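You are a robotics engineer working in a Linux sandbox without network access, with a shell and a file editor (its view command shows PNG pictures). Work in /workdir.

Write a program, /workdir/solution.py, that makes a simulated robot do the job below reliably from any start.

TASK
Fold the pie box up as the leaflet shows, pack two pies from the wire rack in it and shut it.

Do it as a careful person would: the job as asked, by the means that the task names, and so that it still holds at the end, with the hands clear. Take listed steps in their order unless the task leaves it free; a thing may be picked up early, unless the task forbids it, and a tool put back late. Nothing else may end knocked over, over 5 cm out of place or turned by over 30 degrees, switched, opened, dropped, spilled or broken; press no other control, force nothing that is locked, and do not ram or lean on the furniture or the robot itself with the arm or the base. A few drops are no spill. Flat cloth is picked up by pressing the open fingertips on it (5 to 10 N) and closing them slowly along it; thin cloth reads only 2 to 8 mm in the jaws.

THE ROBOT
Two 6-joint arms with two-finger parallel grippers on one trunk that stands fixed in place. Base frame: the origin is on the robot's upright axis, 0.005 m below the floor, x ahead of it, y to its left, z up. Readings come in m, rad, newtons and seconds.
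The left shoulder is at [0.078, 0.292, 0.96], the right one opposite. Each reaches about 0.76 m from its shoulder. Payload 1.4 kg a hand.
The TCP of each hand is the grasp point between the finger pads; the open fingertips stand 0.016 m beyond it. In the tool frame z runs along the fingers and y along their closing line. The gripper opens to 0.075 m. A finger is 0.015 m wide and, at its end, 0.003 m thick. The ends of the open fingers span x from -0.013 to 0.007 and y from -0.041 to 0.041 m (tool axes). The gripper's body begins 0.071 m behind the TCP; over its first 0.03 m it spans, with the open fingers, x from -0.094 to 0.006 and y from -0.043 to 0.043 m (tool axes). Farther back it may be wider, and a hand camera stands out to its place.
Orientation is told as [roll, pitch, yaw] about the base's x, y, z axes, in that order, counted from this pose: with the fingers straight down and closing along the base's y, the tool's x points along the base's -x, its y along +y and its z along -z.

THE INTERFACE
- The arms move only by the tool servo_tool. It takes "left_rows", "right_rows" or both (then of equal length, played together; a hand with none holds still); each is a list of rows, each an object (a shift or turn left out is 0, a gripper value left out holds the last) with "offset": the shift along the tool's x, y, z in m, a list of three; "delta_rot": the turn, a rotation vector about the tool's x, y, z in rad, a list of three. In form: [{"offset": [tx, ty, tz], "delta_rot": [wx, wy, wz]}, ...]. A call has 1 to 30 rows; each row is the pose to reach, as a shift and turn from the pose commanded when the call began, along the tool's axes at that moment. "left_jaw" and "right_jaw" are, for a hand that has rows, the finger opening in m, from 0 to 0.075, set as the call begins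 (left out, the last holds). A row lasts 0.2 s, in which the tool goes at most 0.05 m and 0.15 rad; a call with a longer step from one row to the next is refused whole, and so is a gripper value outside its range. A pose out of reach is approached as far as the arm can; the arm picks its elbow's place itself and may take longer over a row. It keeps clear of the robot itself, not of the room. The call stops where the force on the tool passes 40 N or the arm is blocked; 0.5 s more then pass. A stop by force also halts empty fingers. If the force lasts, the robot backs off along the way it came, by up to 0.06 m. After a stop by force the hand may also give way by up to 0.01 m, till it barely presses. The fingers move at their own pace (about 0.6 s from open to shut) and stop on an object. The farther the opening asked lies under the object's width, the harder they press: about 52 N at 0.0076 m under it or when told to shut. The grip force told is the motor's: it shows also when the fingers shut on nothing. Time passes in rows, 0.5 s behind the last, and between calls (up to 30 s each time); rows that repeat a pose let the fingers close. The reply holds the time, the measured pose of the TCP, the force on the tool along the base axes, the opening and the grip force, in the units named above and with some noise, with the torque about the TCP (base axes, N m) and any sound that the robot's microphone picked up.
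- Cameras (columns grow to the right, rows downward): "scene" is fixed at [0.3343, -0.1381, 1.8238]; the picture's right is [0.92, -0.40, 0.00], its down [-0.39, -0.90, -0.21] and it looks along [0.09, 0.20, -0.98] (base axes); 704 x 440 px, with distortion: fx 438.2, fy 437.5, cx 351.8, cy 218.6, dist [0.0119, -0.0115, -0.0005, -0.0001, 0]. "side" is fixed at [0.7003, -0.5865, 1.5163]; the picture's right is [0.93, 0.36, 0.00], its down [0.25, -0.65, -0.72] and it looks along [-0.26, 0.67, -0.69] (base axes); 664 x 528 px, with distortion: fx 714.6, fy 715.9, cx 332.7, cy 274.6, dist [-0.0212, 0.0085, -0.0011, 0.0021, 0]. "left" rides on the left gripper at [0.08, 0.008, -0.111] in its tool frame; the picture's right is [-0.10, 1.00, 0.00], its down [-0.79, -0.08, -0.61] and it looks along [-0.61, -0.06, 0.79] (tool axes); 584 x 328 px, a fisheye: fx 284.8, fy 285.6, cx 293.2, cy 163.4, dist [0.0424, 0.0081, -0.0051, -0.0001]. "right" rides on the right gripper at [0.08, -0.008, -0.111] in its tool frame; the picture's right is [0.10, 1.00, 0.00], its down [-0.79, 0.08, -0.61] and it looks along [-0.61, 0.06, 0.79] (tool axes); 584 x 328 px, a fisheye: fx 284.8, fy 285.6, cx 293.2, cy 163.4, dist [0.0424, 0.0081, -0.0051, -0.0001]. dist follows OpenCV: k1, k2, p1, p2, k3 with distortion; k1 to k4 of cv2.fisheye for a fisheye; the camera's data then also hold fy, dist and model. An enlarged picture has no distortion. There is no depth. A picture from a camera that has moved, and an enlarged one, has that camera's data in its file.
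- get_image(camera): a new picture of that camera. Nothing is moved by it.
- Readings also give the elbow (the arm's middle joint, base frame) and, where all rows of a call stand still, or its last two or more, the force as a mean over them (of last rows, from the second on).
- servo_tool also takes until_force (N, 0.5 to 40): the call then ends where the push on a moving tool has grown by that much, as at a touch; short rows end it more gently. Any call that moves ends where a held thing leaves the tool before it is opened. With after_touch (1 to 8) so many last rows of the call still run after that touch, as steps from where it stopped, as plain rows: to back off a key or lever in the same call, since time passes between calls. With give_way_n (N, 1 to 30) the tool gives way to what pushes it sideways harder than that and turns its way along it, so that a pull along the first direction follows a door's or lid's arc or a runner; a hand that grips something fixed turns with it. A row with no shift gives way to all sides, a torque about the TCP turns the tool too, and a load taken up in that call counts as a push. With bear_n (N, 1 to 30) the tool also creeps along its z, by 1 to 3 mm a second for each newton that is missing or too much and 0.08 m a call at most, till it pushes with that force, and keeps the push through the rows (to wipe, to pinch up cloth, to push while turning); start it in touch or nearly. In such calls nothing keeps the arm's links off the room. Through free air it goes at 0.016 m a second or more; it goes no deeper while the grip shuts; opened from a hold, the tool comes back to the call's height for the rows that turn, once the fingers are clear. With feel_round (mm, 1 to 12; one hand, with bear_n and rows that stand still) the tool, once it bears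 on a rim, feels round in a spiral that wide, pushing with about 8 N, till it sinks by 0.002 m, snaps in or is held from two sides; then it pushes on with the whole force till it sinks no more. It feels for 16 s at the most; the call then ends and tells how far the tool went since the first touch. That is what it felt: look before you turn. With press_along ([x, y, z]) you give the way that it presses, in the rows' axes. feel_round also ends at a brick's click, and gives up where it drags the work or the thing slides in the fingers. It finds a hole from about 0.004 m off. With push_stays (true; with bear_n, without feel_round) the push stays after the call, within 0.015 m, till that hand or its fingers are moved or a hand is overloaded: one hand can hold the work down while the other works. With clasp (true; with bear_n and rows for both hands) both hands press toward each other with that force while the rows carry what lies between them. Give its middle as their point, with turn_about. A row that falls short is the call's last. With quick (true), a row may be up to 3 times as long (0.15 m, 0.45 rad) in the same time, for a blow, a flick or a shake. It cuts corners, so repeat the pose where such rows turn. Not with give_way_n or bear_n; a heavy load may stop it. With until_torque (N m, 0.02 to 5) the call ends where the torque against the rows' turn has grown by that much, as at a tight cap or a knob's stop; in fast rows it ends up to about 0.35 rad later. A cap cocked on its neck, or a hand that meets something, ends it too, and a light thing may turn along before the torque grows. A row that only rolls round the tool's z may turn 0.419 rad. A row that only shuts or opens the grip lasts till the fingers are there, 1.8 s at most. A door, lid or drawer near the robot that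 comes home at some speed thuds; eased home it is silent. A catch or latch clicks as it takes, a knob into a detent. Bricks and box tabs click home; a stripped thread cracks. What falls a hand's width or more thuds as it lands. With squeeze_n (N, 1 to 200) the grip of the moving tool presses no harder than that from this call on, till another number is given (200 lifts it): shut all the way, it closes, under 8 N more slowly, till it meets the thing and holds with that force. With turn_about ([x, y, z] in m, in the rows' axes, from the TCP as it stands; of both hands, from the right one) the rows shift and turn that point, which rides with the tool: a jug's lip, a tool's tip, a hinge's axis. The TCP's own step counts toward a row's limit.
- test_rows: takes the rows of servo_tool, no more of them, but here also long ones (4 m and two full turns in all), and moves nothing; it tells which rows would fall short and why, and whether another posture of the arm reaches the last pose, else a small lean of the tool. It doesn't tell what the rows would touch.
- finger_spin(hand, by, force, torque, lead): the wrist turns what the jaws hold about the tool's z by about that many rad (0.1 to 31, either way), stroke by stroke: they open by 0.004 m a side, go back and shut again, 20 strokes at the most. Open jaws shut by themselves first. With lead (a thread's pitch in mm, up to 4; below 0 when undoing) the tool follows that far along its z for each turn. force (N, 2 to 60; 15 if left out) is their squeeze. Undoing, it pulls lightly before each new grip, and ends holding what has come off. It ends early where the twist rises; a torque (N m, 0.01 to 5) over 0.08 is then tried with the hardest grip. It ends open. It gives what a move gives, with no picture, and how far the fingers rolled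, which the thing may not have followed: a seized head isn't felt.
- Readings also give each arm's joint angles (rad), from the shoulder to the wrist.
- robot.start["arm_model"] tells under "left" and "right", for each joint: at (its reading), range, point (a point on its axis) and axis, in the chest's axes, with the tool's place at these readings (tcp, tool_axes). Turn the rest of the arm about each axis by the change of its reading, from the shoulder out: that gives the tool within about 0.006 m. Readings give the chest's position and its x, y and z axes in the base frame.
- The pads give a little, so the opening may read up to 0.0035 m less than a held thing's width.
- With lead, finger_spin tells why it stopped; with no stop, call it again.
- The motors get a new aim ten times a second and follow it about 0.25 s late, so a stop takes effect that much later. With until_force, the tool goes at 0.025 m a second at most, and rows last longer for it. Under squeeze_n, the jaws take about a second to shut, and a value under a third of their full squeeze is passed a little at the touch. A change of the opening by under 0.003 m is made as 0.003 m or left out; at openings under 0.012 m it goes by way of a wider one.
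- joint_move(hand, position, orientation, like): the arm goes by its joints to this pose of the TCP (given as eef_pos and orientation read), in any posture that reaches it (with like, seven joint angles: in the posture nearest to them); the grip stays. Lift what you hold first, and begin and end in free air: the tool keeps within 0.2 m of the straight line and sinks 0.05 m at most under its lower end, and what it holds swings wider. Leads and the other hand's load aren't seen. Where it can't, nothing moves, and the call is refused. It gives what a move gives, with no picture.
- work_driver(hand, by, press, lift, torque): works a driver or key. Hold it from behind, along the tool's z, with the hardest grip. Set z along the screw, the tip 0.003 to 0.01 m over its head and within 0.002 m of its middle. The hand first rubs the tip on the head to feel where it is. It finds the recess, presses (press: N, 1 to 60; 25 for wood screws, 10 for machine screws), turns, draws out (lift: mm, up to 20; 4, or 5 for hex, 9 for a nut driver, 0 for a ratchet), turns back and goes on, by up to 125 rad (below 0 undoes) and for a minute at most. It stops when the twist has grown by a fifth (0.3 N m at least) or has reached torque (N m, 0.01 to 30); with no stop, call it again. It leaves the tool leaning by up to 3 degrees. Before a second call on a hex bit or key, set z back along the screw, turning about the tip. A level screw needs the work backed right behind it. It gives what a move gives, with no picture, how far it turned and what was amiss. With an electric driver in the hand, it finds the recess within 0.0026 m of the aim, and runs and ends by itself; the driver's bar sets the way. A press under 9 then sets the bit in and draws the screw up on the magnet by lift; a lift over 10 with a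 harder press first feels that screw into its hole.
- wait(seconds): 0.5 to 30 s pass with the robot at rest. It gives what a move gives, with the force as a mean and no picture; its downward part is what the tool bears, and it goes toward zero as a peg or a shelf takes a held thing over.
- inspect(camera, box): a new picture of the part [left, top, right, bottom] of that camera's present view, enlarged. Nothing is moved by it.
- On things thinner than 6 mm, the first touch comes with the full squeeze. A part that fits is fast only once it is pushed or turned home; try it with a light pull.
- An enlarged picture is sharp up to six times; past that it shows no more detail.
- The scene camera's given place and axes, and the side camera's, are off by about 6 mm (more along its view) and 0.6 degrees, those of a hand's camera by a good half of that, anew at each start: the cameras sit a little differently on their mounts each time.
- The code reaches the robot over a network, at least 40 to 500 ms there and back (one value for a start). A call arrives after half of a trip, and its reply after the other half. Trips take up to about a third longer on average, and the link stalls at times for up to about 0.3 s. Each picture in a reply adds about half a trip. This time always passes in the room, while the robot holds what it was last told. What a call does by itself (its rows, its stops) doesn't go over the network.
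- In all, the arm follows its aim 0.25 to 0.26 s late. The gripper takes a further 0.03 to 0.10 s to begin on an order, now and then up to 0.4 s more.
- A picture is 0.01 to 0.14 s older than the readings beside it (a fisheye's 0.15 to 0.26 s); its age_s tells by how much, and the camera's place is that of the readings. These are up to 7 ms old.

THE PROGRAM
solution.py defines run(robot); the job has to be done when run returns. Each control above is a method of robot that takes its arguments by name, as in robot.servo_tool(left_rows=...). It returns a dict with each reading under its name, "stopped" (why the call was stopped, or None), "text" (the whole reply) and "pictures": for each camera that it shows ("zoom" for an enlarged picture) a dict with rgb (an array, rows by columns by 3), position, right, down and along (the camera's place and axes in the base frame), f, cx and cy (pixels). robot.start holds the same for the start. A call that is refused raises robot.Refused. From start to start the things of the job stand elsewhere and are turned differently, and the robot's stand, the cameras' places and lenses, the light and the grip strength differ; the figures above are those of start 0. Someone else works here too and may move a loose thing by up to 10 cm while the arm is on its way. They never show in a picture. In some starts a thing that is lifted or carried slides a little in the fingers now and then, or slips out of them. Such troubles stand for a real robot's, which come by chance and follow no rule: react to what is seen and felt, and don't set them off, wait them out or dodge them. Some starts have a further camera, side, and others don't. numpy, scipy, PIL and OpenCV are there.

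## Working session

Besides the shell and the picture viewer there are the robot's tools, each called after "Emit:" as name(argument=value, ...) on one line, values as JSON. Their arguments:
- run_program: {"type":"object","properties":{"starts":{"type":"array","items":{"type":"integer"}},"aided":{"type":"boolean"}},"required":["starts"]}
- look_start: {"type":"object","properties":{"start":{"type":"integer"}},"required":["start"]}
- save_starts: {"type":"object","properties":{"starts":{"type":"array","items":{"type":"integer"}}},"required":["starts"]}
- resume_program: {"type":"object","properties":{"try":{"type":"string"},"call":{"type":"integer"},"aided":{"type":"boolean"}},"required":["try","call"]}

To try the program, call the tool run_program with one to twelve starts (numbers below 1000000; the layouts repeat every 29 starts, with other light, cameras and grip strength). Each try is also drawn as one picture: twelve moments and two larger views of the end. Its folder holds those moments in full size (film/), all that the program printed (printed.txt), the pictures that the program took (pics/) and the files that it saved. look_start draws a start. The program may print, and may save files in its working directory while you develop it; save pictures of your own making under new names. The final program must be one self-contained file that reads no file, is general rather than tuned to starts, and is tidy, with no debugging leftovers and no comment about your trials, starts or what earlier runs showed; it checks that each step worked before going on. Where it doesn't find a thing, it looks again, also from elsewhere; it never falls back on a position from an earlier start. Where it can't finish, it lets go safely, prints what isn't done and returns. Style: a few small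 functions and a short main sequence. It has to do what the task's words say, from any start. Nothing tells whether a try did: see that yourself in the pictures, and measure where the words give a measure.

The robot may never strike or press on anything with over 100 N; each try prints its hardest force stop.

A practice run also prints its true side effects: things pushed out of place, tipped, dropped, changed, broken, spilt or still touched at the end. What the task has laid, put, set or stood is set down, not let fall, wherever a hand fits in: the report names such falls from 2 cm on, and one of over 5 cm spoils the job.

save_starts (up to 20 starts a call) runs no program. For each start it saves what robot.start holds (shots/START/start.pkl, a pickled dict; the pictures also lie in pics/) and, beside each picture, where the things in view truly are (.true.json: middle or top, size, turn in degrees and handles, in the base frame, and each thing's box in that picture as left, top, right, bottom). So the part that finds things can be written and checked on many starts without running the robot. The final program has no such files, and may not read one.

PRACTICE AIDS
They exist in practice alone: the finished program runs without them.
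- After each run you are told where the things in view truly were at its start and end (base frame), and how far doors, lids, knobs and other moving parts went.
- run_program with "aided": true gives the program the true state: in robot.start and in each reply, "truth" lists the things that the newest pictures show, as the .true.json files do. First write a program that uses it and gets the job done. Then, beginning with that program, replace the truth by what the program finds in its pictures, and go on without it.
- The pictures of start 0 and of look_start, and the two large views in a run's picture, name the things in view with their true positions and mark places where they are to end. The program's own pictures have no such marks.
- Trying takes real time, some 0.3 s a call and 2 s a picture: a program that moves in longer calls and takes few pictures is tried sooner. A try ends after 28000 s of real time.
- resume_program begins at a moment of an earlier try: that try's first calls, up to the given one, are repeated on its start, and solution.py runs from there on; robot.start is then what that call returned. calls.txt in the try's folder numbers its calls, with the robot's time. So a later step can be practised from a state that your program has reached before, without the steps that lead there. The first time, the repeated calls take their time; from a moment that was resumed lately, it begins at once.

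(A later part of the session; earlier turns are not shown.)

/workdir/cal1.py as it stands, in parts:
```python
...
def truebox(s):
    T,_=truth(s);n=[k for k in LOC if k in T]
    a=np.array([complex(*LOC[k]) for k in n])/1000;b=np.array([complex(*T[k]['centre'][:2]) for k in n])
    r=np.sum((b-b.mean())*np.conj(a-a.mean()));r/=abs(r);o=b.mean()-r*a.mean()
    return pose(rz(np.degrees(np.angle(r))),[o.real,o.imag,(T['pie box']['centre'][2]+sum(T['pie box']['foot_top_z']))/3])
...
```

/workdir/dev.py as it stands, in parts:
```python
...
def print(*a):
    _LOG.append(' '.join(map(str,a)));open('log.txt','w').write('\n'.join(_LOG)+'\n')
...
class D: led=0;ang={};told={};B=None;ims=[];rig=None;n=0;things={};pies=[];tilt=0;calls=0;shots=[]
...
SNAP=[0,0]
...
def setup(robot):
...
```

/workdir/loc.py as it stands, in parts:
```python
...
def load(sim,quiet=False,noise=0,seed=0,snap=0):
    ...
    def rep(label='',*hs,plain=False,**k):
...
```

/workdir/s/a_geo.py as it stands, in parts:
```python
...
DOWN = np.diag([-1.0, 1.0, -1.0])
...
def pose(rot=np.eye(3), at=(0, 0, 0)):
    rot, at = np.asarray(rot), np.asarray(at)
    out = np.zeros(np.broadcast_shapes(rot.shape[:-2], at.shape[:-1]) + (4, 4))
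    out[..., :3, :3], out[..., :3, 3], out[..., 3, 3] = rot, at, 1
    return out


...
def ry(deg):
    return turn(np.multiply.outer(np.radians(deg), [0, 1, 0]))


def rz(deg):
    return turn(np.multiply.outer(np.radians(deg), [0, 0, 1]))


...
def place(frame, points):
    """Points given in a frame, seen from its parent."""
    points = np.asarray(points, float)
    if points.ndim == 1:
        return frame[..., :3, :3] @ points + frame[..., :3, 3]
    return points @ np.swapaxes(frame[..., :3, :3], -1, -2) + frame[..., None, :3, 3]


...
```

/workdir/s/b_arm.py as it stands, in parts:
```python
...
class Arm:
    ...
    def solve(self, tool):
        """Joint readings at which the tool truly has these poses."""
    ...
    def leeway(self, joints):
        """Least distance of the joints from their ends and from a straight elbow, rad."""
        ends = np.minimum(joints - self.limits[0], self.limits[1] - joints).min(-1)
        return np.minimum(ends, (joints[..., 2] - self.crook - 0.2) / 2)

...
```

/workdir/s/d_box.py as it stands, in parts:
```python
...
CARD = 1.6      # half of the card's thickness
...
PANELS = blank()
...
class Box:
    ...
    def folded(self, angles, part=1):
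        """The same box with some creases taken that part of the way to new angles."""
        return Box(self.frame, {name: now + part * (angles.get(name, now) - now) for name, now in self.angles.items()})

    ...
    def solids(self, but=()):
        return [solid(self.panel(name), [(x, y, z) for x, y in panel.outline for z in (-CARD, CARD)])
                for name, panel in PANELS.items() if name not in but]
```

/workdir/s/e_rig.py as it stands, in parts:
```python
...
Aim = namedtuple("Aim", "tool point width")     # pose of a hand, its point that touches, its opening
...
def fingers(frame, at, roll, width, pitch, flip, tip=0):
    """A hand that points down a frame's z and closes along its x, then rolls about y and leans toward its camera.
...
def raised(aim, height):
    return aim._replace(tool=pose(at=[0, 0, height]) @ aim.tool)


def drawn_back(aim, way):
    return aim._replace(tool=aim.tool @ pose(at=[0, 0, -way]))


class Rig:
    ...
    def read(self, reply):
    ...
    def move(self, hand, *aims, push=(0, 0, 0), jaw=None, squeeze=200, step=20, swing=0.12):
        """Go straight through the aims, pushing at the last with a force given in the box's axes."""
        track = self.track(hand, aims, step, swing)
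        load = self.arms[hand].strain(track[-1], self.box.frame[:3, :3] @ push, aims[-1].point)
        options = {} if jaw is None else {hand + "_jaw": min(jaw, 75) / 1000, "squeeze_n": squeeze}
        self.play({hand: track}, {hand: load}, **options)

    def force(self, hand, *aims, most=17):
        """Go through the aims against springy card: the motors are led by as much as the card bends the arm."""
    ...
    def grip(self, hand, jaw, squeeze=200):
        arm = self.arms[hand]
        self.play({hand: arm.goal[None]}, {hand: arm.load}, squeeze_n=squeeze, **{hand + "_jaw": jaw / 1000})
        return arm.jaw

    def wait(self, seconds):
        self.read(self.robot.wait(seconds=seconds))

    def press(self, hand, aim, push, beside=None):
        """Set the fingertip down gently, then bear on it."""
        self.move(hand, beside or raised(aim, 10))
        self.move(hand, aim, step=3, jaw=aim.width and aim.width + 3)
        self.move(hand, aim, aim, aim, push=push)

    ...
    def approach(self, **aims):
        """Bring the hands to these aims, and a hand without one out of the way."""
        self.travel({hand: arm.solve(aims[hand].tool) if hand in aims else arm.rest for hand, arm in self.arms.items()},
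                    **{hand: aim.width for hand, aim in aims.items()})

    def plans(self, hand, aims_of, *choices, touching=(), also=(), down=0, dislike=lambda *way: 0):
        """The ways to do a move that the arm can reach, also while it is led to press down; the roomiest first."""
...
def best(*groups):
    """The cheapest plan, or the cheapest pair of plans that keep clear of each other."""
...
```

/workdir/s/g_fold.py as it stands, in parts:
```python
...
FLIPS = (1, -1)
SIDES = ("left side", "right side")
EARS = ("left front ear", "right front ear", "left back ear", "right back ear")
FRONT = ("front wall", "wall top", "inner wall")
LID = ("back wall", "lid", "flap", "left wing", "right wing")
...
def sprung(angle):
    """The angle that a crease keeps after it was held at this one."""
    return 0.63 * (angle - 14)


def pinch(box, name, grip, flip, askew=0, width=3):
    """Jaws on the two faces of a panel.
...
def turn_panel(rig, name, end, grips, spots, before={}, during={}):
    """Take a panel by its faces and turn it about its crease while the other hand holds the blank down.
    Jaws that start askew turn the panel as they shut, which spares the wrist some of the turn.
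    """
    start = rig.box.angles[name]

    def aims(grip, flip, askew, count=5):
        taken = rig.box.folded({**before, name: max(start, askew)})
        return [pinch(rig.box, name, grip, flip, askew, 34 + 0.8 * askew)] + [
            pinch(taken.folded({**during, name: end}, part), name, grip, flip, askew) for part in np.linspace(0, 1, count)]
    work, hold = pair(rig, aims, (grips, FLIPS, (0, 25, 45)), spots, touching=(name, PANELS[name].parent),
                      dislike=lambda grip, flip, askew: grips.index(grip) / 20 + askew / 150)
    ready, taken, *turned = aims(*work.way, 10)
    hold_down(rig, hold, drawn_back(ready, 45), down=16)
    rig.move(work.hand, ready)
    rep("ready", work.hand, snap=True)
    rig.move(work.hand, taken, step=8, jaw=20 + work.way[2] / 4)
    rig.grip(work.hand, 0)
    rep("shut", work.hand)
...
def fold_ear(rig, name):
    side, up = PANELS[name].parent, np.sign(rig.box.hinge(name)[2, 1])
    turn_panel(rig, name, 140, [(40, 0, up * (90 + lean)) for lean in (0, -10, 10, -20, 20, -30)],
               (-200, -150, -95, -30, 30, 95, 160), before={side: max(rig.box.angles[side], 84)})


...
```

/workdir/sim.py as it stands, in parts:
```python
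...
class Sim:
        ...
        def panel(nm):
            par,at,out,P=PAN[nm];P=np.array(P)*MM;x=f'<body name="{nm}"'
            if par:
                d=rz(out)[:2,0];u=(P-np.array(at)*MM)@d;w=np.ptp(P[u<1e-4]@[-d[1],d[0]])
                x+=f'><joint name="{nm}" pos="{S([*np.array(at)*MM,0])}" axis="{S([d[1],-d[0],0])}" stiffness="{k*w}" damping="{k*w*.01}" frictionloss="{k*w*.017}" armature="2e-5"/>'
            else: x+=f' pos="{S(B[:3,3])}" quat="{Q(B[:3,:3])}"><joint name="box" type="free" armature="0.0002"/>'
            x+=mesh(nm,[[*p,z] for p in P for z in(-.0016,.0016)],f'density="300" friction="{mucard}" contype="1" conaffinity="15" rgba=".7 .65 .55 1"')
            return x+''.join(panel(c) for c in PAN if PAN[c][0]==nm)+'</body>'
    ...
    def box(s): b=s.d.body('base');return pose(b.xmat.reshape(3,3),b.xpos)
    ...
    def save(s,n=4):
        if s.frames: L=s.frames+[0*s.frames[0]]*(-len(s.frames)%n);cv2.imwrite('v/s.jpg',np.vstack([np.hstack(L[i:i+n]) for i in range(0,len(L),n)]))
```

View /workdir/start0/pics/000_side.png

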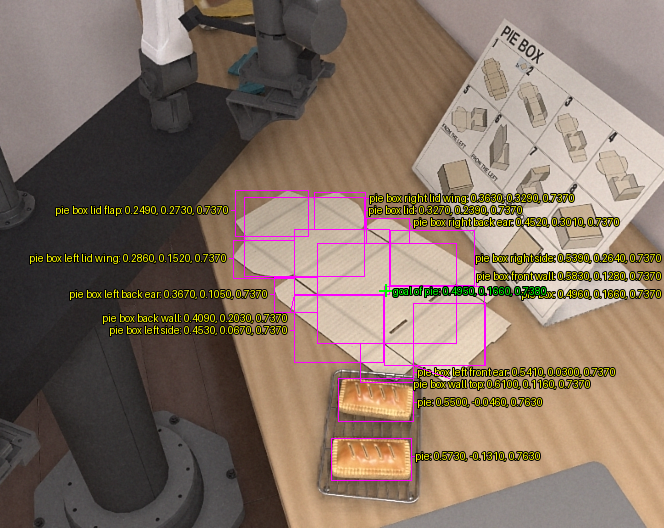

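```bash
cd /workdir && cat x.py; cat >> s/g_fold.py <<'E'


def steadying_plans(rig):
    """The right hand holds a side near the front, leaning away from the lid."""
    def aims(*way):
        aim = steadier(rig, *way)
        return [aim, drawn_back(aim, 60)]
    return rig.plans("right", aims, SIDES, (45, 35, 25), FLIPS, touching=SIDES, dislike=lambda side, lean, flip: (45 - lean) / 40)


def steadier(rig, side, lean, flip):
    forward = 1 if side == "left side" else -1
    return pinch(rig.box, side, (30, 22 * forward, -lean * forward), flip)


def steady(rig, plan, start):
    aim = steadier(rig, *plan.way)._replace(width=24)
    rig.approach(right=raised(aim, 45), left=start)
    rig.move("right", aim, step=10)
    rig.grip("right", 0)
    return aim


def lift_lid(rig, end=58):
    """Take the lying lid by its flap and lift it, so that the back wall's crease gives."""
    def aims(side, flip, count=4):
        return [pinch(rig.box.folded({"back wall": end - 8, "lid": 11}, part), "flap", (18, 0, side), flip)
                for part in np.linspace(0, 1, count)]
    _, work, hold = best(rig.plans("left", aims, (0, 15, -15, 30, -30), FLIPS, touching=LID), steadying_plans(rig))
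    steps = aims(*work.way, 10)
    held = steady(rig, hold, drawn_back(steps[0], 45)._replace(width=34))
    rig.move("left", steps[0])
    rig.grip("left", 0)
    rig.force("left", *steps[1:], steps[-1])
    rig.wait(2)
    rig.move("left", *steps[:2:-1])
    rep("eased", "left", "right", snap=True)
    rig.grip("left", 34)
    rig.move("left", drawn_back(steps[3], 45))
    rig.grip("right", 24)
    rig.move("right", raised(held, 45))
    rig.box.angles["back wall"] = sprung(end - 8)


def lid_pusher(box, wall, lid, *way):
    """Shut fingers behind the lid's end when the back wall and the lid are folded so far."""
    hinge = box.hinge("back wall")
    spot = place(inv(hinge) @ box.folded({"back wall": wall, "lid": lid}).panel("lid"), [-230, 0, -CARD])
    return fingers(hinge, spot, np.interp(wall + lid, [20, 90, 170], [-55, -25, 0]), 0, *way, -1)


def swing_lid(rig, end):
    """Push the back wall upright and the lid on to an angle."""
    start = max(rig.box.angles["back wall"] + 0.7 * rig.box.angles["lid"] - 18, 5)
    path = [(wall, 0) for wall in np.arange(start, 85, 10)] + [(92, lid) for lid in np.arange(0, end + 1, 7.5)]

    def aims(*way):
        return [lid_pusher(rig.box, *step, *way) for step in path]
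    _, work, hold = best(rig.plans("left", lambda *way: aims(*way)[::3], (0, 15, -15, 30, -30), FLIPS, touching=LID + SIDES + EARS + FRONT,
                                   dislike=upright), steadying_plans(rig))
    steps = aims(*work.way)
    held = steady(rig, hold, drawn_back(steps[0], 45))
    for step, aim in zip(path, steps):
        rig.force("left", aim)
        if step[1] == 45:
            rig.grip("right", 24)
            rig.move("right", drawn_back(held, 90))
            rep("released", "left", snap=True)
    for push in (5, 10, 18):
        rig.move("left", aim, aim, aim, push=(2, 0, -push))
        rep("press", "left", snap=True)
    rig.wait(5)
    for up in (0, 3, 6, 10, 20, 40):
        rig.move("left", raised(aim, up), raised(aim, up))
        rep("up", "left")
E
cat > x.py <<'E'
from loc import *
B=pose(rz(-93),[.365,.134,truebox(1)[2,3]])
s=Sim(1,B=B,rest=dict(LS=88,RS=88,LF=80,RF=80,LB=81,RB=81,FW=50,WT=50,IW=50,LW=92,RW=89,FL=101),ang={},pies=False)
for n in('FW','WT','IW','LF','RF'): s.d.joint(n).qpos=np.pi/2
s.wait(1);s.views=[dict(az=0,el=15,at=(-.06,0,.1),sc=600)]
G,rig=load(s,snap=4)
try:
    G['lift_lid'](rig);G['look'](rig);G['swing_lid'](rig,90)
except Exception: traceback.print_exc()
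s.save()
E
python3 x.py
```

```text
import pickle,numpy as np,re
G={};exec(open('solution.py').read(),G);globals().update({k:v for k,v in G.items() if k!='print'})
class R0: start=START
rig=Rig(R0)
for a in rig.arms.values(): a.error[:]=0
A=[];B=[]
for T,t in pickle.load(open('runs/051_start1/probe.pkl','rb')):
    m=re.search(r"short: row 2 \(row 2: the arm would meet (the robot's body|the other arm); short by ([\d.]+)",t)
    if not m: continue
    h=list(T)[-1];a=rig.arms[h];P=T[h][1].copy();P[:3,3]+=unit(T[h][0][:3,3]-P[:3,3])*float(m[2])*1000;c,r=a.balls(a.inverse(P),75)
    if 'body' in m[1]:
        g=np.array([clearance(c[i:i+1],r[i:i+1],[TRUNK]) for i in range(len(r))]);i=g.argmin();A.append([*P[:3,3],g[i],i,*c[i]])
    elif len(T)==2:
        b=rig.arms['left'];c2,r2=b.balls(b.inverse(T['left'][0]),75);g=cdist(c,c2)-r[:,None]-r2;i,j=np.unravel_index(g.argmin(),g.shape);B.append((round(g.min()),int(i),int(j)))
A=np.array(A).round().astype(int);print([tuple(x) for x in A[np.argsort(A[:,3])][:,[3,4,6,7]].tolist()]);print(sorted(B));print(len(HAND_BALLS))Traceback (most recent call last):
  File "/workdir/x.py", line 8, in <module>
    G['lift_lid'](rig);G['look'](rig);G['swing_lid'](rig,90)
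    ~~~~~~~~~~~~~^^^^^
  File "sol", line 826, in lift_lid
  File "sol", line 550, in best
Trouble: out of reach
```

View /workdir/v/s.jpg

```text
The path /workdir/v/s.jpg does not exist. Please provide a valid path.
```

```bash
cd /workdir && cat > y.py <<'E'
from loc import *
B=pose(rz(-93),[.365,.134,truebox(1)[2,3]])
s=Sim(1,B=B,rest=dict(LS=88,RS=88,LF=80,RF=80,LB=81,RB=81,FW=50,WT=50,IW=50,LW=92,RW=89,FL=101),ang={},pies=False)
for n in('FW','WT','IW','LF','RF'): s.d.joint(n).qpos=np.pi/2
s.wait(1)
G,rig=load(s,snap=4);np.set_printoptions(precision=2,suppress=True,linewidth=200)
print(rig.box.angles,rig.box.frame)
a=rig.arms['right'];print(a.limits)
for side in G['SIDES']:
  for lean in(45,25):
    for flip in(1,-1):
        T=G['steadier'](rig,side,lean,flip).tool;q=a.solve(T);print(side,lean,flip,(inv(rig.box.frame)@T)[:3,2:].T.ravel(),q,a.leeway(q))
E
python3 y.py
```

```text
{'base': 0.0, 'front wall': np.float64(49.39562032612832), 'wall top': np.float64(50.2418930789251), 'inner wall': np.float64(50.22892144037231), 'back wall': np.float64(-0.002606918892426951), 'lid': np.float64(-0.006399801989530389), 'flap': np.float64(101.0644256659067), 'left side': np.float64(87.7336611808726), 'left wing': np.float64(92.00831823425965), 'left front ear': np.float64(85.95007249740978), 'left back ear': np.float64(80.99900216686505), 'right side': np.float64(87.73365750142756), 'right wing': np.float64(88.99594824342756), 'right front ear': np.float64(85.95006964447265), 'right back ear': np.float64(80.99900114659907)} [[ -0.05   1.     0.   365.02]
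 [ -1.    -0.05   0.   134.37]
 [  0.     0.     1.   724.66]
 [  0.     0.     0.     1.  ]]
[[-2.58 -1.54  0.03 -1.54  0.03 -2.06]
 [ 3.02  2.06  3.05  1.54  3.11  2.06]]
left side 45 1 [  0.71   0.03  -0.71  11.75 -83.09  40.22] [ 1.2   2.23 -0.94  2.61  1.82 -0.2 ] -1.0707381612582518
left side 45 -1 [  0.71   0.03  -0.71  11.75 -83.09  40.22] [ 1.17  1.85 -0.36  2.4   1.84  2.91] -0.864518649292273
left side 25 1 [  0.42   0.04  -0.91  15.87 -83.21  43.11] [ 1.18  1.84 -0.34  2.04  1.75 -0.3 ] -0.5088546970000019
left side 25 -1 [  0.42   0.04  -0.91  15.87 -83.21  43.11] [1.13 1.37 0.47 1.7  1.77 2.8 ] -0.7376879794103464
right side 45 1 [ 0.71 -0.03 -0.71 11.75 83.09 40.22] [ 0.9   2.22 -1.13  2.75  1.97  2.66] -1.212302415512869
right side 45 -1 [ 0.71 -0.03 -0.71 11.75 83.09 40.22] [ 0.96  2.57 -1.69  2.97  1.93 -0.44] -1.7209164512938797
right side 25 1 [ 0.42 -0.04 -0.91 15.87 83.21 43.11] [ 0.84  1.85 -0.49  2.15  1.81  2.5 ] -0.6171888923930544
right side 25 -1 [ 0.42 -0.04 -0.91 15.87 83.21 43.11] [ 0.92  2.21 -1.09  2.41  1.78 -0.57] -1.1250743005809405
```

```bash
cd /workdir && sed -i 's/22 \* forward, -lean \* forward/22 * forward, lean * forward/' s/g_fold.py && sed -i 's/^s.wait(1);/s.click=True;s.d.eq_active[2:]=1;s.wait(1);/' x.py && python3 x.py
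```

```text
plan 3.74 [('l', 0.09, (30, 1)), ('r', 0.21, ('right side', 45, -1))]
force t14 [0 -1 1] 0/0 |BW4 LID3 |e[0 0 0] w3 |FL:lf1 52 FL:lf-1 52 RS:rf1 52 RS:rf-1 52
force t15 [-1 -2 1] 0/1 |BW7 LID6 |e[-1 -2 -1] w3 |FL:lf1 52 FL:lf-1 52 RS:rf1 52 RS:rf-1 52
force t17 [-1 -1 2] 0/1 |BW11 LID9 |e[-1 -1 0] w3 |FL:lf1 52 FL:lf-1 52 RS:rf1 52 RS:rf-1 52
force t18 [0 -1 2] 0/1 |BW15 LID12 |e[-1 -1 0] w3 |FL:lf1 52 FL:lf-1 52 RS:rf1 52 RS:rf-1 52
force t19 [0 -1 2] 0/1 |BW18 LID16 |e[-1 -1 0] w3 |WT:LF 6 WT:RF 5 BW:LB 5 BW:RB 5 FL:lf1 52 FL:lf-1 52 RS:rf1 52 RS:rf-1 52
force t21 [0 -1 2] 0/1 |LID24 FL97 |e[0 -1 -1] w3 |WT:LF 7 WT:RF 6 BW:LB 5 BW:RB 5 FL:lf1 52 FL:lf-1 52 RS:rf1 52 RS:rf-1 52
force t22 [-1 0 3] 0/1 |LID33 FL95 |e[1 0 -2] w3 |WT:LF 8 WT:RF 8 BW:LB 6 BW:RB 5 FL:lf1 52 FL:lf-1 52 RS:rf1 52 RS:rf-1 52
force t23 [-1 0 3] 0/2 |LID41 FL93 |e[2 0 -3] w3 |WT:LF 9 WT:RF 8 BW:LB 6 BW:RB 7 FL:lf1 52 FL:lf-1 53 RS:rf1 53 RS:rf-1 53
force t25 [-3 -1 5] 0/2 |LID48 |e[2 0 -4] w3 |WT:LF 11 WT:RF 8 BW:LB 7 BW:RB 9 FL:lf1 51 FL:lf-1 53 RS:rf1 54 RS:rf-1 53
force t25 [-4 0 6] 1/3 | |e[1 0 -2] w3 |WT:LF 11 WT:RF 10 BW:LB 8 BW:RB 8 FL:lf1 51 FL:lf-1 53 RS:rf1 53 RS:rf-1 52
eased t30 [-1 1 2] 0/2 |BW2 LID20 FL98 |e[0 1 1] w3 |e[0 1 1] w3 |FL:lf1 52 FL:lf-1 52 RS:rf1 52 RS:rf-1 52
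plan 6.95 [('l', 0.4, (30, 1)), ('r', 0.21, ('right side', 45, -1))]
force t49 [-1 1 0] 0/0 |FL101 |e[1 1 1] w-0 |RS:rf1 52 RS:rf-1 52
force t51 [-1 1 0] 0/0 |LID22 |e[-1 0 0] w-0 |RS:rf1 52 RS:rf-1 52
force t52 [-2 2 1] 0/0 |BW8 LID27 |e[-1 0 -2] w-0 |RS:rf1 52 RS:rf-1 52
force t54 [-3 2 2] 1/1 |BW12 LID33 |e[-1 0 -2] w-0 |RS:rf1 52 RS:rf-1 52
force t55 [-4 3 4] 1/1 |BW16 LID39 |e[-2 -1 -2] w-0 |LID:lf-1 1 RS:rf1 52 RS:rf-1 52
force t57 [-5 3 6] 1/2 |BW18 LID48 |e[-4 -1 -3] w-0 |WT:LF 10 WT:RF 6 BW:LB 8 BW:RB 6 LID:lf-1 3 RS:rf1 52 RS:rf-1 52
force t58 [-5 3 6] 1/2 |LID61 |e[-1 -1 -1] w-0 |WT:LF 13 WT:RF 9 BW:LB 8 BW:RB 7 LID:lf-1 3 RS:rf1 52 RS:rf-1 52
force t61 [0 5 1] 0/1 |BW2 LID32 |e[5 -1 3] w-0 |RS:rf1 52 RS:rf-1 52
force t63 [0 5 1] 0/1 | |e[-2 0 -2] w-0 |RS:rf1 52 RS:rf-1 52
force t64 [0 5 1] 0/1 | |e[0 0 -1] w-0 |RS:rf1 52 RS:rf-1 52
force t65 [0 5 1] 0/1 | |e[0 0 1] w-0 |RS:rf1 52 RS:rf-1 52
force t66 [0 5 1] 0/1 | |e[0 0 0] w-0 |RS:rf1 52 RS:rf-1 52
force t67 [0 5 1] 0/1 | |e[0 0 0] w-0 |RS:rf1 52 RS:rf-1 52
force t68 [0 5 1] 0/1 | |e[0 0 0] w-0 |RS:rf1 52 RS:rf-1 52
force t69 [0 5 1] 0/1 | |e[0 0 0] w-0 |RS:rf1 52 RS:rf-1 52
released t72 [0 5 0] 0/0 | |e[0 0 0] w-0 |
force t73 [0 5 0] 0/0 | |e[0 0 0] w-0 |
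force t74 [0 5 0] 0/0 | |e[0 0 0] w-0 |
force t75 [0 5 0] 0/0 | |e[0 0 0] w-0 |
force t76 [0 5 0] 0/0 | |e[0 0 0] w-0 |
force t77 [0 5 0] 0/0 | |e[0 1 0] w-0 |
force t79 [0 5 0] 0/0 | |e[-1 -1 -1] w-0 |
press t80 [0 5 0] 0/0 | |e[3 -10 -8] w-0 |
press t81 [0 5 0] 0/0 | |e[-6 -25 -21] w-0 |
press t82 [0 5 0] 0/0 | |e[-23 -54 -40] w-0 |
up t89 [0 5 0] 0/0 | |e[1 -4 -7] w-0 |
up t90 [0 5 0] 0/0 | |e[1 3 4] w-0 |
up t91 [0 5 0] 0/0 | |e[0 1 1] w-0 |
up t92 [0 5 0] 0/0 | |e[0 1 2] w-0 |
up t93 [0 5 0] 0/0 | |e[1 2 2] w-0 |
up t94 [0 5 0] 0/0 | |e[0 1 2] w-0 |
```

View /workdir/v/s.jpg

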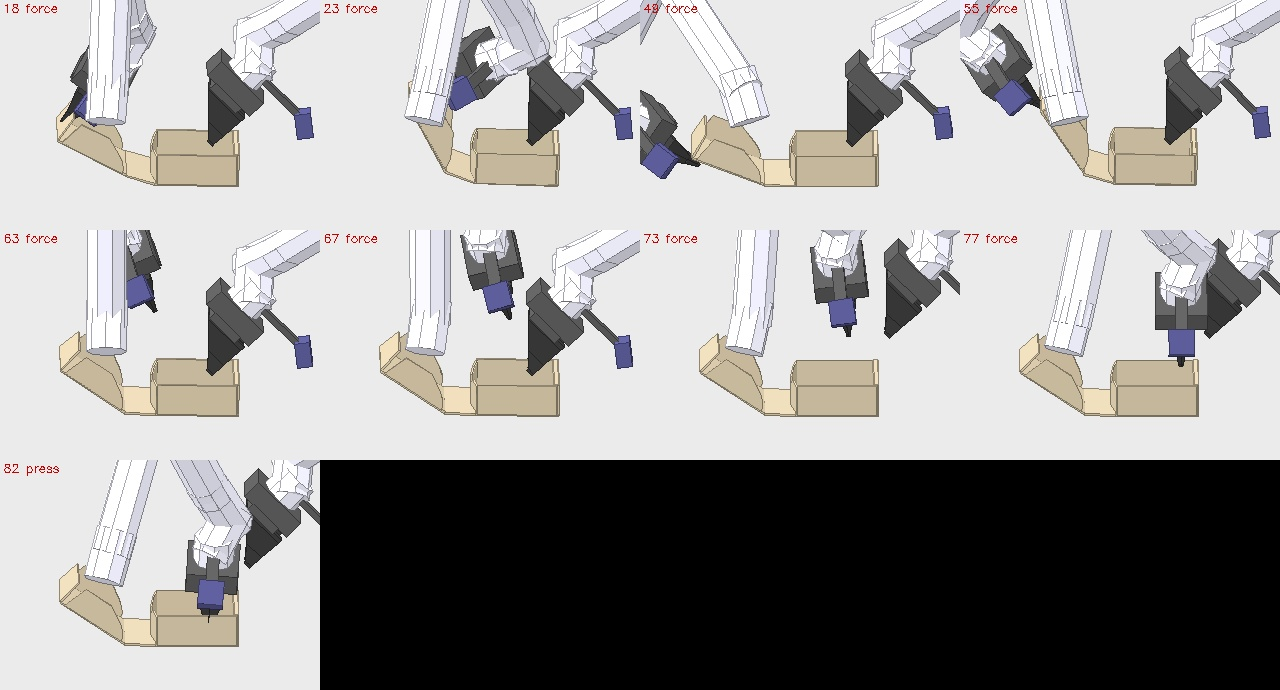

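```bash
cd /workdir
python3 - <<'E'
import re
s=open('s/g_fold.py').read()
s=s.replace("""    turn_panel(rig, name, 140, [(40, 0, up * (90 + lean)) for lean in (0, -10, 10, -20, 20, -30)],
               (-200, -150, -95, -30, 30, 95, 160), before""","""    turn_panel(rig, name, 160, [(43, 5 * up, up * (90 + lean)) for lean in (0, -10, 10, -20, 20, -30)],
               (-200, -150, -95, -30, 30) + (95, 160) * int(rig.box.angles["front wall"] < 5), before""")
open('s/g_fold.py','w').write(s)
E
cat > x.py <<'E'
from loc import *
B=pose(rz(-93),[.365,.134,truebox(1)[2,3]])
s=Sim(1,B=B,rest=dict(LS=88,RS=88,LF=80,RF=80,LB=81,RB=81,FW=50,WT=50,IW=50,LW=92,RW=89,FL=101),ang={},pies=False)
for n in('FW','WT','IW','LF','RF'): s.d.joint(n).qpos=np.pi/2
s.click=True;s.d.eq_active[2:]=1;s.wait(1);s.views=[dict(az=180,el=15,at=(-.06,0,.1),sc=600)]
G,rig=load(s,snap=5)
try:
    for e in G['EARS'][2:]: G['fold_ear'](rig,e);rig.approach();G['look'](rig);G['rep']('ear')
    G['lift_lid'](rig);G['look'](rig);G['swing_lid'](rig,90)
except Exception: traceback.print_exc()
s.save()
E
python3 x.py | sed 's/[A-Z]*:[lr]f-*1 5[0-9]//g'
```

```text
plan 5.56 [('l', 0.23, ((43, np.float64(5.0), np.float64(100.0)), 1, 0)), ('r', 2.17, (30, 35, 0, 18, 15))]
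ready t12 [0 1 0] 0/0 | |e[0 0 0] w34 |base:rf-1 8 WT:RF 8 RS:rf-1 14
shut t14 [-1 1 0] 0/0 | |e[0 0 0] w3 |base:rf-1 13 WT:RF 6   RS:rf-1 6
force t19 [0 1 0] 0/0 |LB160 |e[-2 -1 0] w3 |base:rf-1 18 WT:RF 8 IW:LF 4   RS:rf-1 6
force t20 [0 0 0] 0/0 | |e[-2 -1 0] w3 |base:rf-1 16 WT:RF 3   RS:rf-1 7
turned t22 [0 0 1] 0/1 | |e[-2 -1 1] w2 |base:rf-1 12 WT:LF 31 LB:lf1 48 LB:lf-1 41
ear t36 [8 -3 0] -3/0 |LB94 |
plan 2.99 [('l', 0.25, ((43, np.float64(-5.0), np.float64(-110.0)), 1, 0)), ('r', 0.68, (30, -35, 45, -18, 15))]
ready t48 [8 -3 0] -3/0 | |e[-1 0 2] w34 |base:rf1 18
shut t50 [8 -3 0] -3/0 | |e[0 0 3] w3 |base:rf1 18 WT:RF 5 RS:lf-1 35  RB:lf-1 27Traceback (most recent call last):
  File "/workdir/x.py", line 8, in <module>
    for e in G['EARS'][2:]: G['fold_ear'](rig,e);rig.approach();G['look'](rig);G['rep']('ear')
                            ~~~~~~~~~~~~~^^^^^^^
  File "sol", line 759, in fold_ear
  File "sol", line 747, in turn_panel
  File "sol", line 461, in force
Trouble: the card is jammed
```

```bash
cd /workdir && sed -i 's/touching=(name, PANELS\[name\].parent),/touching=(name,),/' s/g_fold.py && python3 x.py | sed 's/[A-Z]*:[lr]f-*1 5[0-9]//g'
```

```text
plan 20.29 [('l', 0.3, ((43, np.float64(5.0), np.float64(90.0)), 1, 0)), ('r', 13.46, (30, 35, -45, 35, 15))]
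ready t12 [0 0 0] 0/0 | |e[0 0 0] w34 |WT:rf-1 23
shut t14 [0 0 0] -0/0 | |e[0 0 0] w3 |WT:rf-1 22  
force t19 [0 2 1] -1/1 |LB159 |e[-3 2 1] w3 |WT:LF 5 WT:rf-1 21  
force t20 [0 1 1] -1/1 | |e[-2 2 1] w3 |WT:rf-1 22  
turned t22 [2 0 0] -0/0 | |e[0 0 -1] w3 |WT:rf-1 21  
ear t36 [29 -8 0] -4/0 |LB93 |
plan 26.47 [('l', 0.59, ((43, np.float64(-5.0), np.float64(-90.0)), 1, 0)), ('r', 17.54, (30, -35, 90, -35, 30))]
ready t51 [29 -8 0] -4/0 | |e[0 -1 -1] w34 |WT:rf1 24
shut t53 [29 -8 0] -4/0 | |e[0 0 0] w3 |WT:RF 2 WT:rf1 23  
force t58 [29 -9 0] -3/0 |RB155 |e[-3 -4 0] w3 |WT:RF 7 WT:rf1 26   RB:lf-1 104
force t59 [29 -9 0] -3/0 | |e[-3 -4 0] w4 |WT:RF 8 WT:rf1 25 RS:lf-1 61  RB:lf-1 108
turned t61 [30 -9 0] -3/0 | |e[-4 -5 0] w3 |WT:RF 12 WT:rf1 24   RB:lf-1 104
ear t77 [67 -25 0] -3/0 |RB91 |Traceback (most recent call last):
  File "/workdir/x.py", line 9, in <module>
    G['lift_lid'](rig);G['look'](rig);G['swing_lid'](rig,90)
    ~~~~~~~~~~~~~^^^^^
  File "sol", line 826, in lift_lid
  File "sol", line 550, in best
Trouble: out of reach
```

```bash
cd /workdir && cat > t.py <<'E'
look=true_look
def holding_plans(rig,hand,xs): return [p for p in steadying_plans(rig) if p.way[0]!=D.side]
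def pair(rig, aims_of, choices, spots, **options):
    return best(rig.plans('left', aims_of, *choices, **options), holding_plans(rig,0,0))[1:]
def hold_down(rig,plan,start,**k): D.held=steady(rig,plan,start)
def main(robot):
    rig=setup(robot);SNAP[:]=[3,0,dict(p=(-50,0,70),half=190)]
    for e in EARS[2:]:
        D.side=PANELS[e].parent;fold_ear(rig,e);rig.grip('right',24);look(rig)
    lift_lid(rig);look(rig)
    swing_lid(rig,90);look(rig)
E
cat > x.py <<'E'
from loc import *
B=pose(rz(-93),[.365,.134,truebox(1)[2,3]])
s=Sim(1,B=B,rest=dict(LS=88,RS=88,LF=80,RF=80,LB=90,RB=90,FW=50,WT=50,IW=50,LW=92,RW=89,FL=101),ang={},pies=False)
for n in('FW','WT','IW','LF','RF'): s.d.joint(n).qpos=np.pi/2
s.click=True;s.d.eq_active[2:]=1;s.wait(1);s.views=[dict(az=180,el=15,at=(-.06,0,.1),sc=600)]
G,rig=load(s,snap=5)
try:
    G['lift_lid'](rig);G['look'](rig);G['swing_lid'](rig,90)
except Exception: traceback.print_exc()
s.save()
E
python3 x.py | sed 's/[A-Z]*:[lr]f-*1 5[0-9]//g'
```

```text
plan 3.74 [('l', 0.09, (30, 1)), ('r', 0.21, ('right side', 45, -1))]
force t14 [0 -1 1] 0/0 |BW4 LID3 |e[0 0 0] w3 |   
force t15 [-1 -2 1] 0/1 |BW7 LID6 |e[-1 -2 -1] w3 |   
force t17 [-1 -1 2] 0/1 |BW11 LID9 |e[-1 -1 0] w3 |   
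force t18 [0 -1 2] 0/1 |BW16 LID11 |e[-1 -1 0] w3 |   
force t19 [0 0 2] 0/1 |BW22 |e[-1 0 0] w3 |   
force t21 [1 0 1] 0/1 |BW29 |e[0 0 0] w3 |   
force t22 [1 0 1] 0/1 |BW35 |e[0 0 1] w3 |   
force t23 [1 0 1] 0/1 |BW42 |e[0 0 1] w3 |   
force t25 [1 0 1] 0/1 |BW48 |e[-1 0 1] w3 |   
force t25 [1 0 1] 0/1 | |e[-1 0 1] w3 |   
eased t30 [1 0 1] 0/1 |BW18 LID-1 FL103 |e[0 1 1] w3 |e[1 0 0] w3 |   
plan 6.28 [('l', 0.41, (30, 1)), ('r', 0.21, ('right side', 45, -1))]
force t49 [1 0 0] 0/0 | |e[1 1 1] w-0 | 
force t51 [1 0 0] 0/0 | |e[-1 0 0] w-0 | 
force t52 [1 0 0] 0/0 |BW26 LID2 |e[-1 0 -2] w-0 | 
force t54 [0 1 1] 0/0 |BW33 LID5 |e[-1 0 -1] w-0 | 
force t55 [0 1 2] 1/1 |BW40 LID7 |e[-1 0 -1] w-0 | 
force t57 [0 1 2] 1/1 |BW48 LID10 |e[-1 0 -1] w-0 |LID:lf-1 2  
force t58 [1 2 2] 1/1 |BW57 |e[-2 0 -1] w-0 |LID:lf-1 2  
force t60 [1 2 2] 1/1 |BW68 |e[0 -1 -1] w-0 |LID:lf-1 2  
force t62 [2 2 2] 1/1 |BW85 |e[-1 0 0] w-0 |LID:lf-1 2  
force t63 [2 1 2] 1/1 |BW90 |e[0 -1 0] w-0 |LID:lf-1 2  
force t64 [3 1 1] 1/1 |LID16 |e[-2 0 0] w-0 |LID:lf-1 2  
force t65 [3 1 1] 1/1 |LID24 |e[-1 0 0] w-0 |BW:LB 1 LID:lf-1 3  
force t68 [6 4 1] 1/1 |LID28 FL101 |e[-6 4 3] w-0 |WT:RF 3 BW:LB 2 LID:lf-1 15 rpalm:FL 10  Traceback (most recent call last):
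  File "/workdir/x.py", line 8, in <module>
    G['lift_lid'](rig);G['look'](rig);G['swing_lid'](rig,90)
                                      ~~~~~~~~~~~~~~^^^^^^^^
  File "sol", line 861, in swing_lid
  File "sol", line 461, in force
Trouble: the card is jammed
```

```bash
cd /workdir && python3 - <<'E'
s=open('s/g_fold.py').read()
s=s.replace("""SIDES, (45, 35, 25), FLIPS, touching=SIDES, dislike=lambda side, lean, flip: (45 - lean) / 40)""","""SIDES, (55, 45, 35, 25), FLIPS, touching=SIDES,
                     also=rig.box.folded({"back wall": 90, "lid": 45}).solids(set(PANELS) - set(LID)))""")
s=s.replace("[20, 90, 170], [-55, -25, 0]","[20, 90, 135, 175], [-55, -40, -40, -10]")
s=s.replace("aims(*way)[::3], (0, 15, -15, 30, -30), FLIPS, touching=LID","aims(*way)[:-5:2], (0, 15, -15, 30, -30), FLIPS, touching=LID")
s=s.replace("drawn_back(held, 90))","drawn_back(held, 130))")
open('s/g_fold.py','w').write(s)
E
python3 x.py | sed 's/[A-Z]*:[lr]f-*1 5[0-9]//g' | tail -36
```

```text
plan 5.94 [('l', 0.09, (30, 1)), ('r', 4.11, ('right side', 55, -1))]
force t14 [0 1 0] 0/0 |BW4 LID3 |e[0 1 1] w3 |   
force t16 [0 0 1] 0/0 |BW8 LID6 |e[0 0 -1] w3 |   
force t17 [-1 -1 2] 0/1 |BW11 LID9 |e[-1 -1 0] w3 |   
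force t18 [-1 -1 2] 1/1 |BW16 LID11 |e[-2 -2 0] w3 |   
force t20 [0 0 1] 0/1 |BW23 |e[-1 -1 0] w3 |   
force t21 [0 0 1] 0/1 |BW29 |e[0 0 0] w3 |   
force t22 [0 0 1] 0/1 |BW36 |e[0 0 1] w3 |   
force t23 [0 0 1] 0/1 |BW42 |e[0 0 1] w3 |   
force t25 [1 0 1] 0/1 |BW48 |e[-1 0 1] w3 |   
force t26 [1 0 1] 0/1 | |e[-1 0 1] w3 |   
eased t30 [0 1 1] 0/1 |BW19 LID-1 |e[0 1 1] w3 |e[0 1 3] w3 |   
plan 4.48 [('l', 0.15, (15, 1)), ('r', 4.11, ('left side', 55, 1))]
force t50 [0 0 0] -0/0 | |e[1 1 2] w-0 | 
force t52 [0 0 0] -0/0 | |e[-1 0 0] w-0 | 
force t53 [0 1 0] -0/0 |BW26 LID2 |e[-1 0 -2] w-0 | 
force t55 [-1 1 1] -0/0 |BW33 LID5 |e[-1 1 -1] w-0 | 
force t56 [-2 1 2] -1/1 |BW40 LID7 |e[-2 0 -1] w-0 | 
force t58 [-1 2 2] -1/1 |BW48 LID10 |e[-3 0 -2] w-0 |LID:lf-1 2  
force t59 [-1 2 3] -1/1 |BW58 |e[-1 0 -1] w-0 |LID:lf-1 2  
force t61 [-1 3 3] -1/1 |BW69 |e[0 -1 -1] w-0 |LID:lf-1 2  
force t63 [0 3 2] -1/1 |BW86 |e[0 -2 0] w-0 |LID:lf-1 2  
force t64 [0 3 2] -1/1 |BW90 |e[0 -1 -1] w-0 |LID:lf-1 2  
force t65 [1 3 1] -2/1 |LID17 |e[-2 1 -1] w-0 |BW:LB 2 LID:lf-1 3  
force t66 [1 3 1] -2/1 |LID25 |e[0 1 1] w-0 |BW:LB 2 LID:lf-1 3  
force t67 [1 3 1] -2/1 |LID33 |e[1 0 1] w-0 |BW:LB 2 LID:lf-1 3  
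force t69 [1 3 1] -2/1 |LID36 |e[-5 0 5] w-0 |BW:LB 2 BW:RB 2 LID:lf-1 10 FL:rf-1 8 LS:rf1 61 LS:rf-1 60Traceback (most recent call last):
  File "/workdir/x.py", line 8, in <module>
    G['lift_lid'](rig);G['look'](rig);G['swing_lid'](rig,90)
                                      ~~~~~~~~~~~~~~^^^^^^^^
  File "sol", line 862, in swing_lid
  File "sol", line 461, in force
Trouble: the card is jammed
```

View /workdir/v/s.jpg

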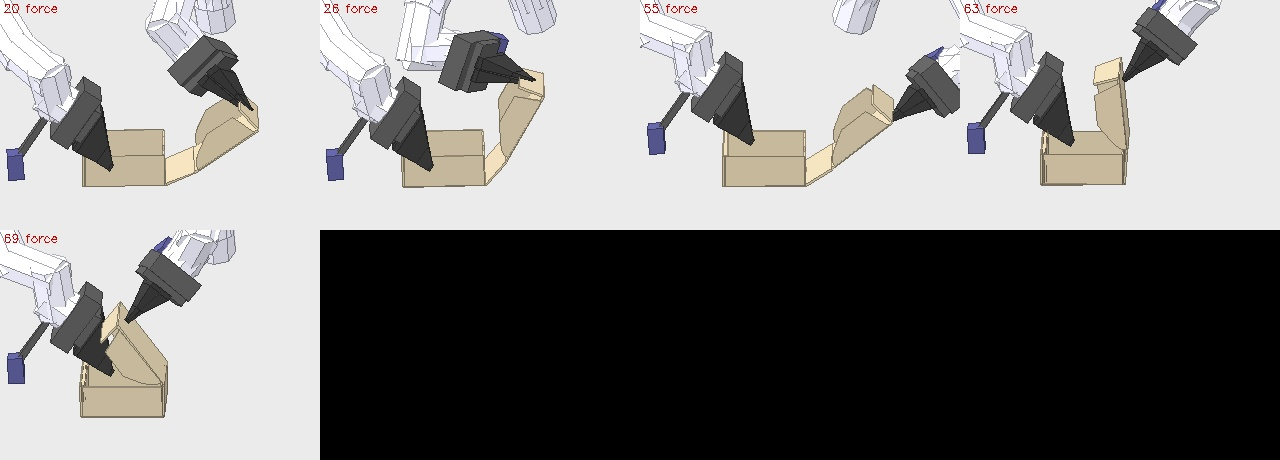

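```bash
cd /workdir && python3 - <<'E'
s=open('s/g_fold.py').read()
a=s.index('def steadying_plans');b=s.index('def lift_lid')
s=s[:a]+'''def steadier(rig, y, spin, lean):
    """Shut fingers that lie on the front wall's top with their slanted edge, leaning away from the lid."""
    frame = rig.box.frame @ pose(rz(spin), [65, y, 53])
    point = np.array([-17.0, 0, 0.5])
    return Aim(frame @ pose(DOWN @ ry(lean)) @ pose(at=-point), point, 0)


def steadying_plans(rig):
    def aims(*way):
        aim = steadier(rig, *way)
        return [aim, raised(aim, 40)]
    return rig.plans("right", aims, (0, -25, 25), (0, -20, 20, -40, 40), (55, 48), touching=FRONT + EARS, down=20,
                     dislike=lambda y, spin, lean: (y / 80) ** 2 + (spin / 80) ** 2)


def steady(rig, plan, start):
    aim = steadier(rig, *plan.way)
    rig.approach(right=raised(aim, 12), left=start)
    rig.press("right", aim, (-5, 0, -18))
    rep("steady", "right", snap=True)
    return aim


'''+s[b:]
s=s.replace('''    rig.grip("right", 24)
    rig.move("right", raised(held, 45))''','''    rig.move("right", held, held, raised(held, 20))''')
s=s.replace('''        if step[1] == 45:
            rig.grip("right", 24)
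            rig.move("right", drawn_back(held, 130))''','''        if step[1] == 60:
            rig.move("right", held, held, drawn_back(raised(held, 10), 70))''')
open('s/g_fold.py','w').write(s)
E
python3 x.py | sed 's/[A-Z]*:[lr]f-*1 5[0-9]//g; s/WT:rf-*1 [0-9]*//g' | tail -37
```

```text
plan 8.89 [('l', 0.09, (30, 1)), ('r', 0.4, (25, 40, 55))]
steady t12 [0 0 0] 0/0 | |e[-1 0 1] w-0 |
force t15 [-2 1 0] 0/0 |BW4 LID4 |e[-2 1 2] w3 |  
force t17 [-2 1 0] 0/0 |BW8 LID7 |e[-2 1 1] w3 |  
force t18 [-2 1 0] 1/0 |BW12 LID10 |e[-1 1 1] w3 |  
force t19 [-2 1 2] 1/2 |BW15 |e[-2 1 2] w3 |  
force t21 [-2 1 2] 1/2 |BW21 LID12 |e[-2 1 2] w3 |  
force t22 [-2 1 0] 1/0 |BW30 |e[-1 0 0] w3 |  
force t23 [-2 1 0] 1/0 |BW37 |e[-1 0 0] w3 |  
force t25 [-2 1 0] 1/0 |BW43 |e[0 0 1] w3 |  
force t26 [-2 1 0] 1/0 |BW50 |e[0 1 1] w3 |  
force t27 [-2 1 0] 1/0 | |e[0 0 1] w3 |  
eased t31 [-4 3 0] 1/0 |BW20 LID-1 |e[-3 2 3] w3 |e[-7 6 1] w-0 |  
plan 0.60 [('l', 0.15, (15, 1)), ('r', 0.28, (0, 40, 55))]
steady t50 [-4 3 0] 1/0 | |e[-1 1 1] w-0 |
force t52 [-4 3 0] 1/0 | |e[2 1 2] w-0 |
force t53 [-4 3 0] 1/0 | |e[-1 0 1] w-0 |
force t55 [-4 3 0] 1/0 |BW26 LID2 |e[-1 0 -2] w-0 |
force t56 [-4 3 0] 1/0 |BW34 LID4 |e[-1 0 -1] w-0 |
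force t58 [-4 3 0] 1/0 |BW41 LID7 |e[-1 0 -2] w-0 |
force t59 [-4 3 1] 1/1 |BW48 LID9 |e[-3 0 -2] w-0 | LID:lf-1 2
force t61 [-4 3 1] 1/1 |BW57 |e[-1 0 0] w-0 | LID:lf-1 2
force t62 [-4 3 1] 1/1 |BW68 |e[0 0 0] w-0 | LID:lf-1 2
force t65 [-4 3 1] 1/1 |BW85 |e[-1 0 0] w-0 | LID:lf-1 2
force t66 [-4 3 1] 1/1 |BW90 |e[0 0 0] w-0 | LID:lf-1 2
force t67 [-4 3 1] 1/1 |LID17 |e[-1 0 0] w-0 | LID:lf-1 3
force t68 [-4 3 1] 1/1 |LID25 |e[0 0 0] w-0 | LID:lf-1 3
force t69 [-4 3 1] 1/1 |LID33 |e[0 0 0] w-0 | BW:LB 1 BW:RB 1 LID:lf-1 3
force t70 [-4 3 0] 1/0 |LID41 |e[1 -1 1] w-0 | LID:lf-1 3
force t71 [-4 3 0] 1/0 |LID48 |e[1 -1 1] w-0 | BW:LB 1 BW:RB 1 LID:lf-1 3
force t72 [-4 3 0] 1/0 |LID55 |e[2 -1 2] w-0 | LID:lf-1 2Traceback (most recent call last):
  File "/workdir/x.py", line 8, in <module>
    G['lift_lid'](rig);G['look'](rig);G['swing_lid'](rig,90)
                                      ~~~~~~~~~~~~~~^^^^^^^^
  File "sol", line 862, in swing_lid
  File "sol", line 461, in force
Trouble: the card is jammed
```

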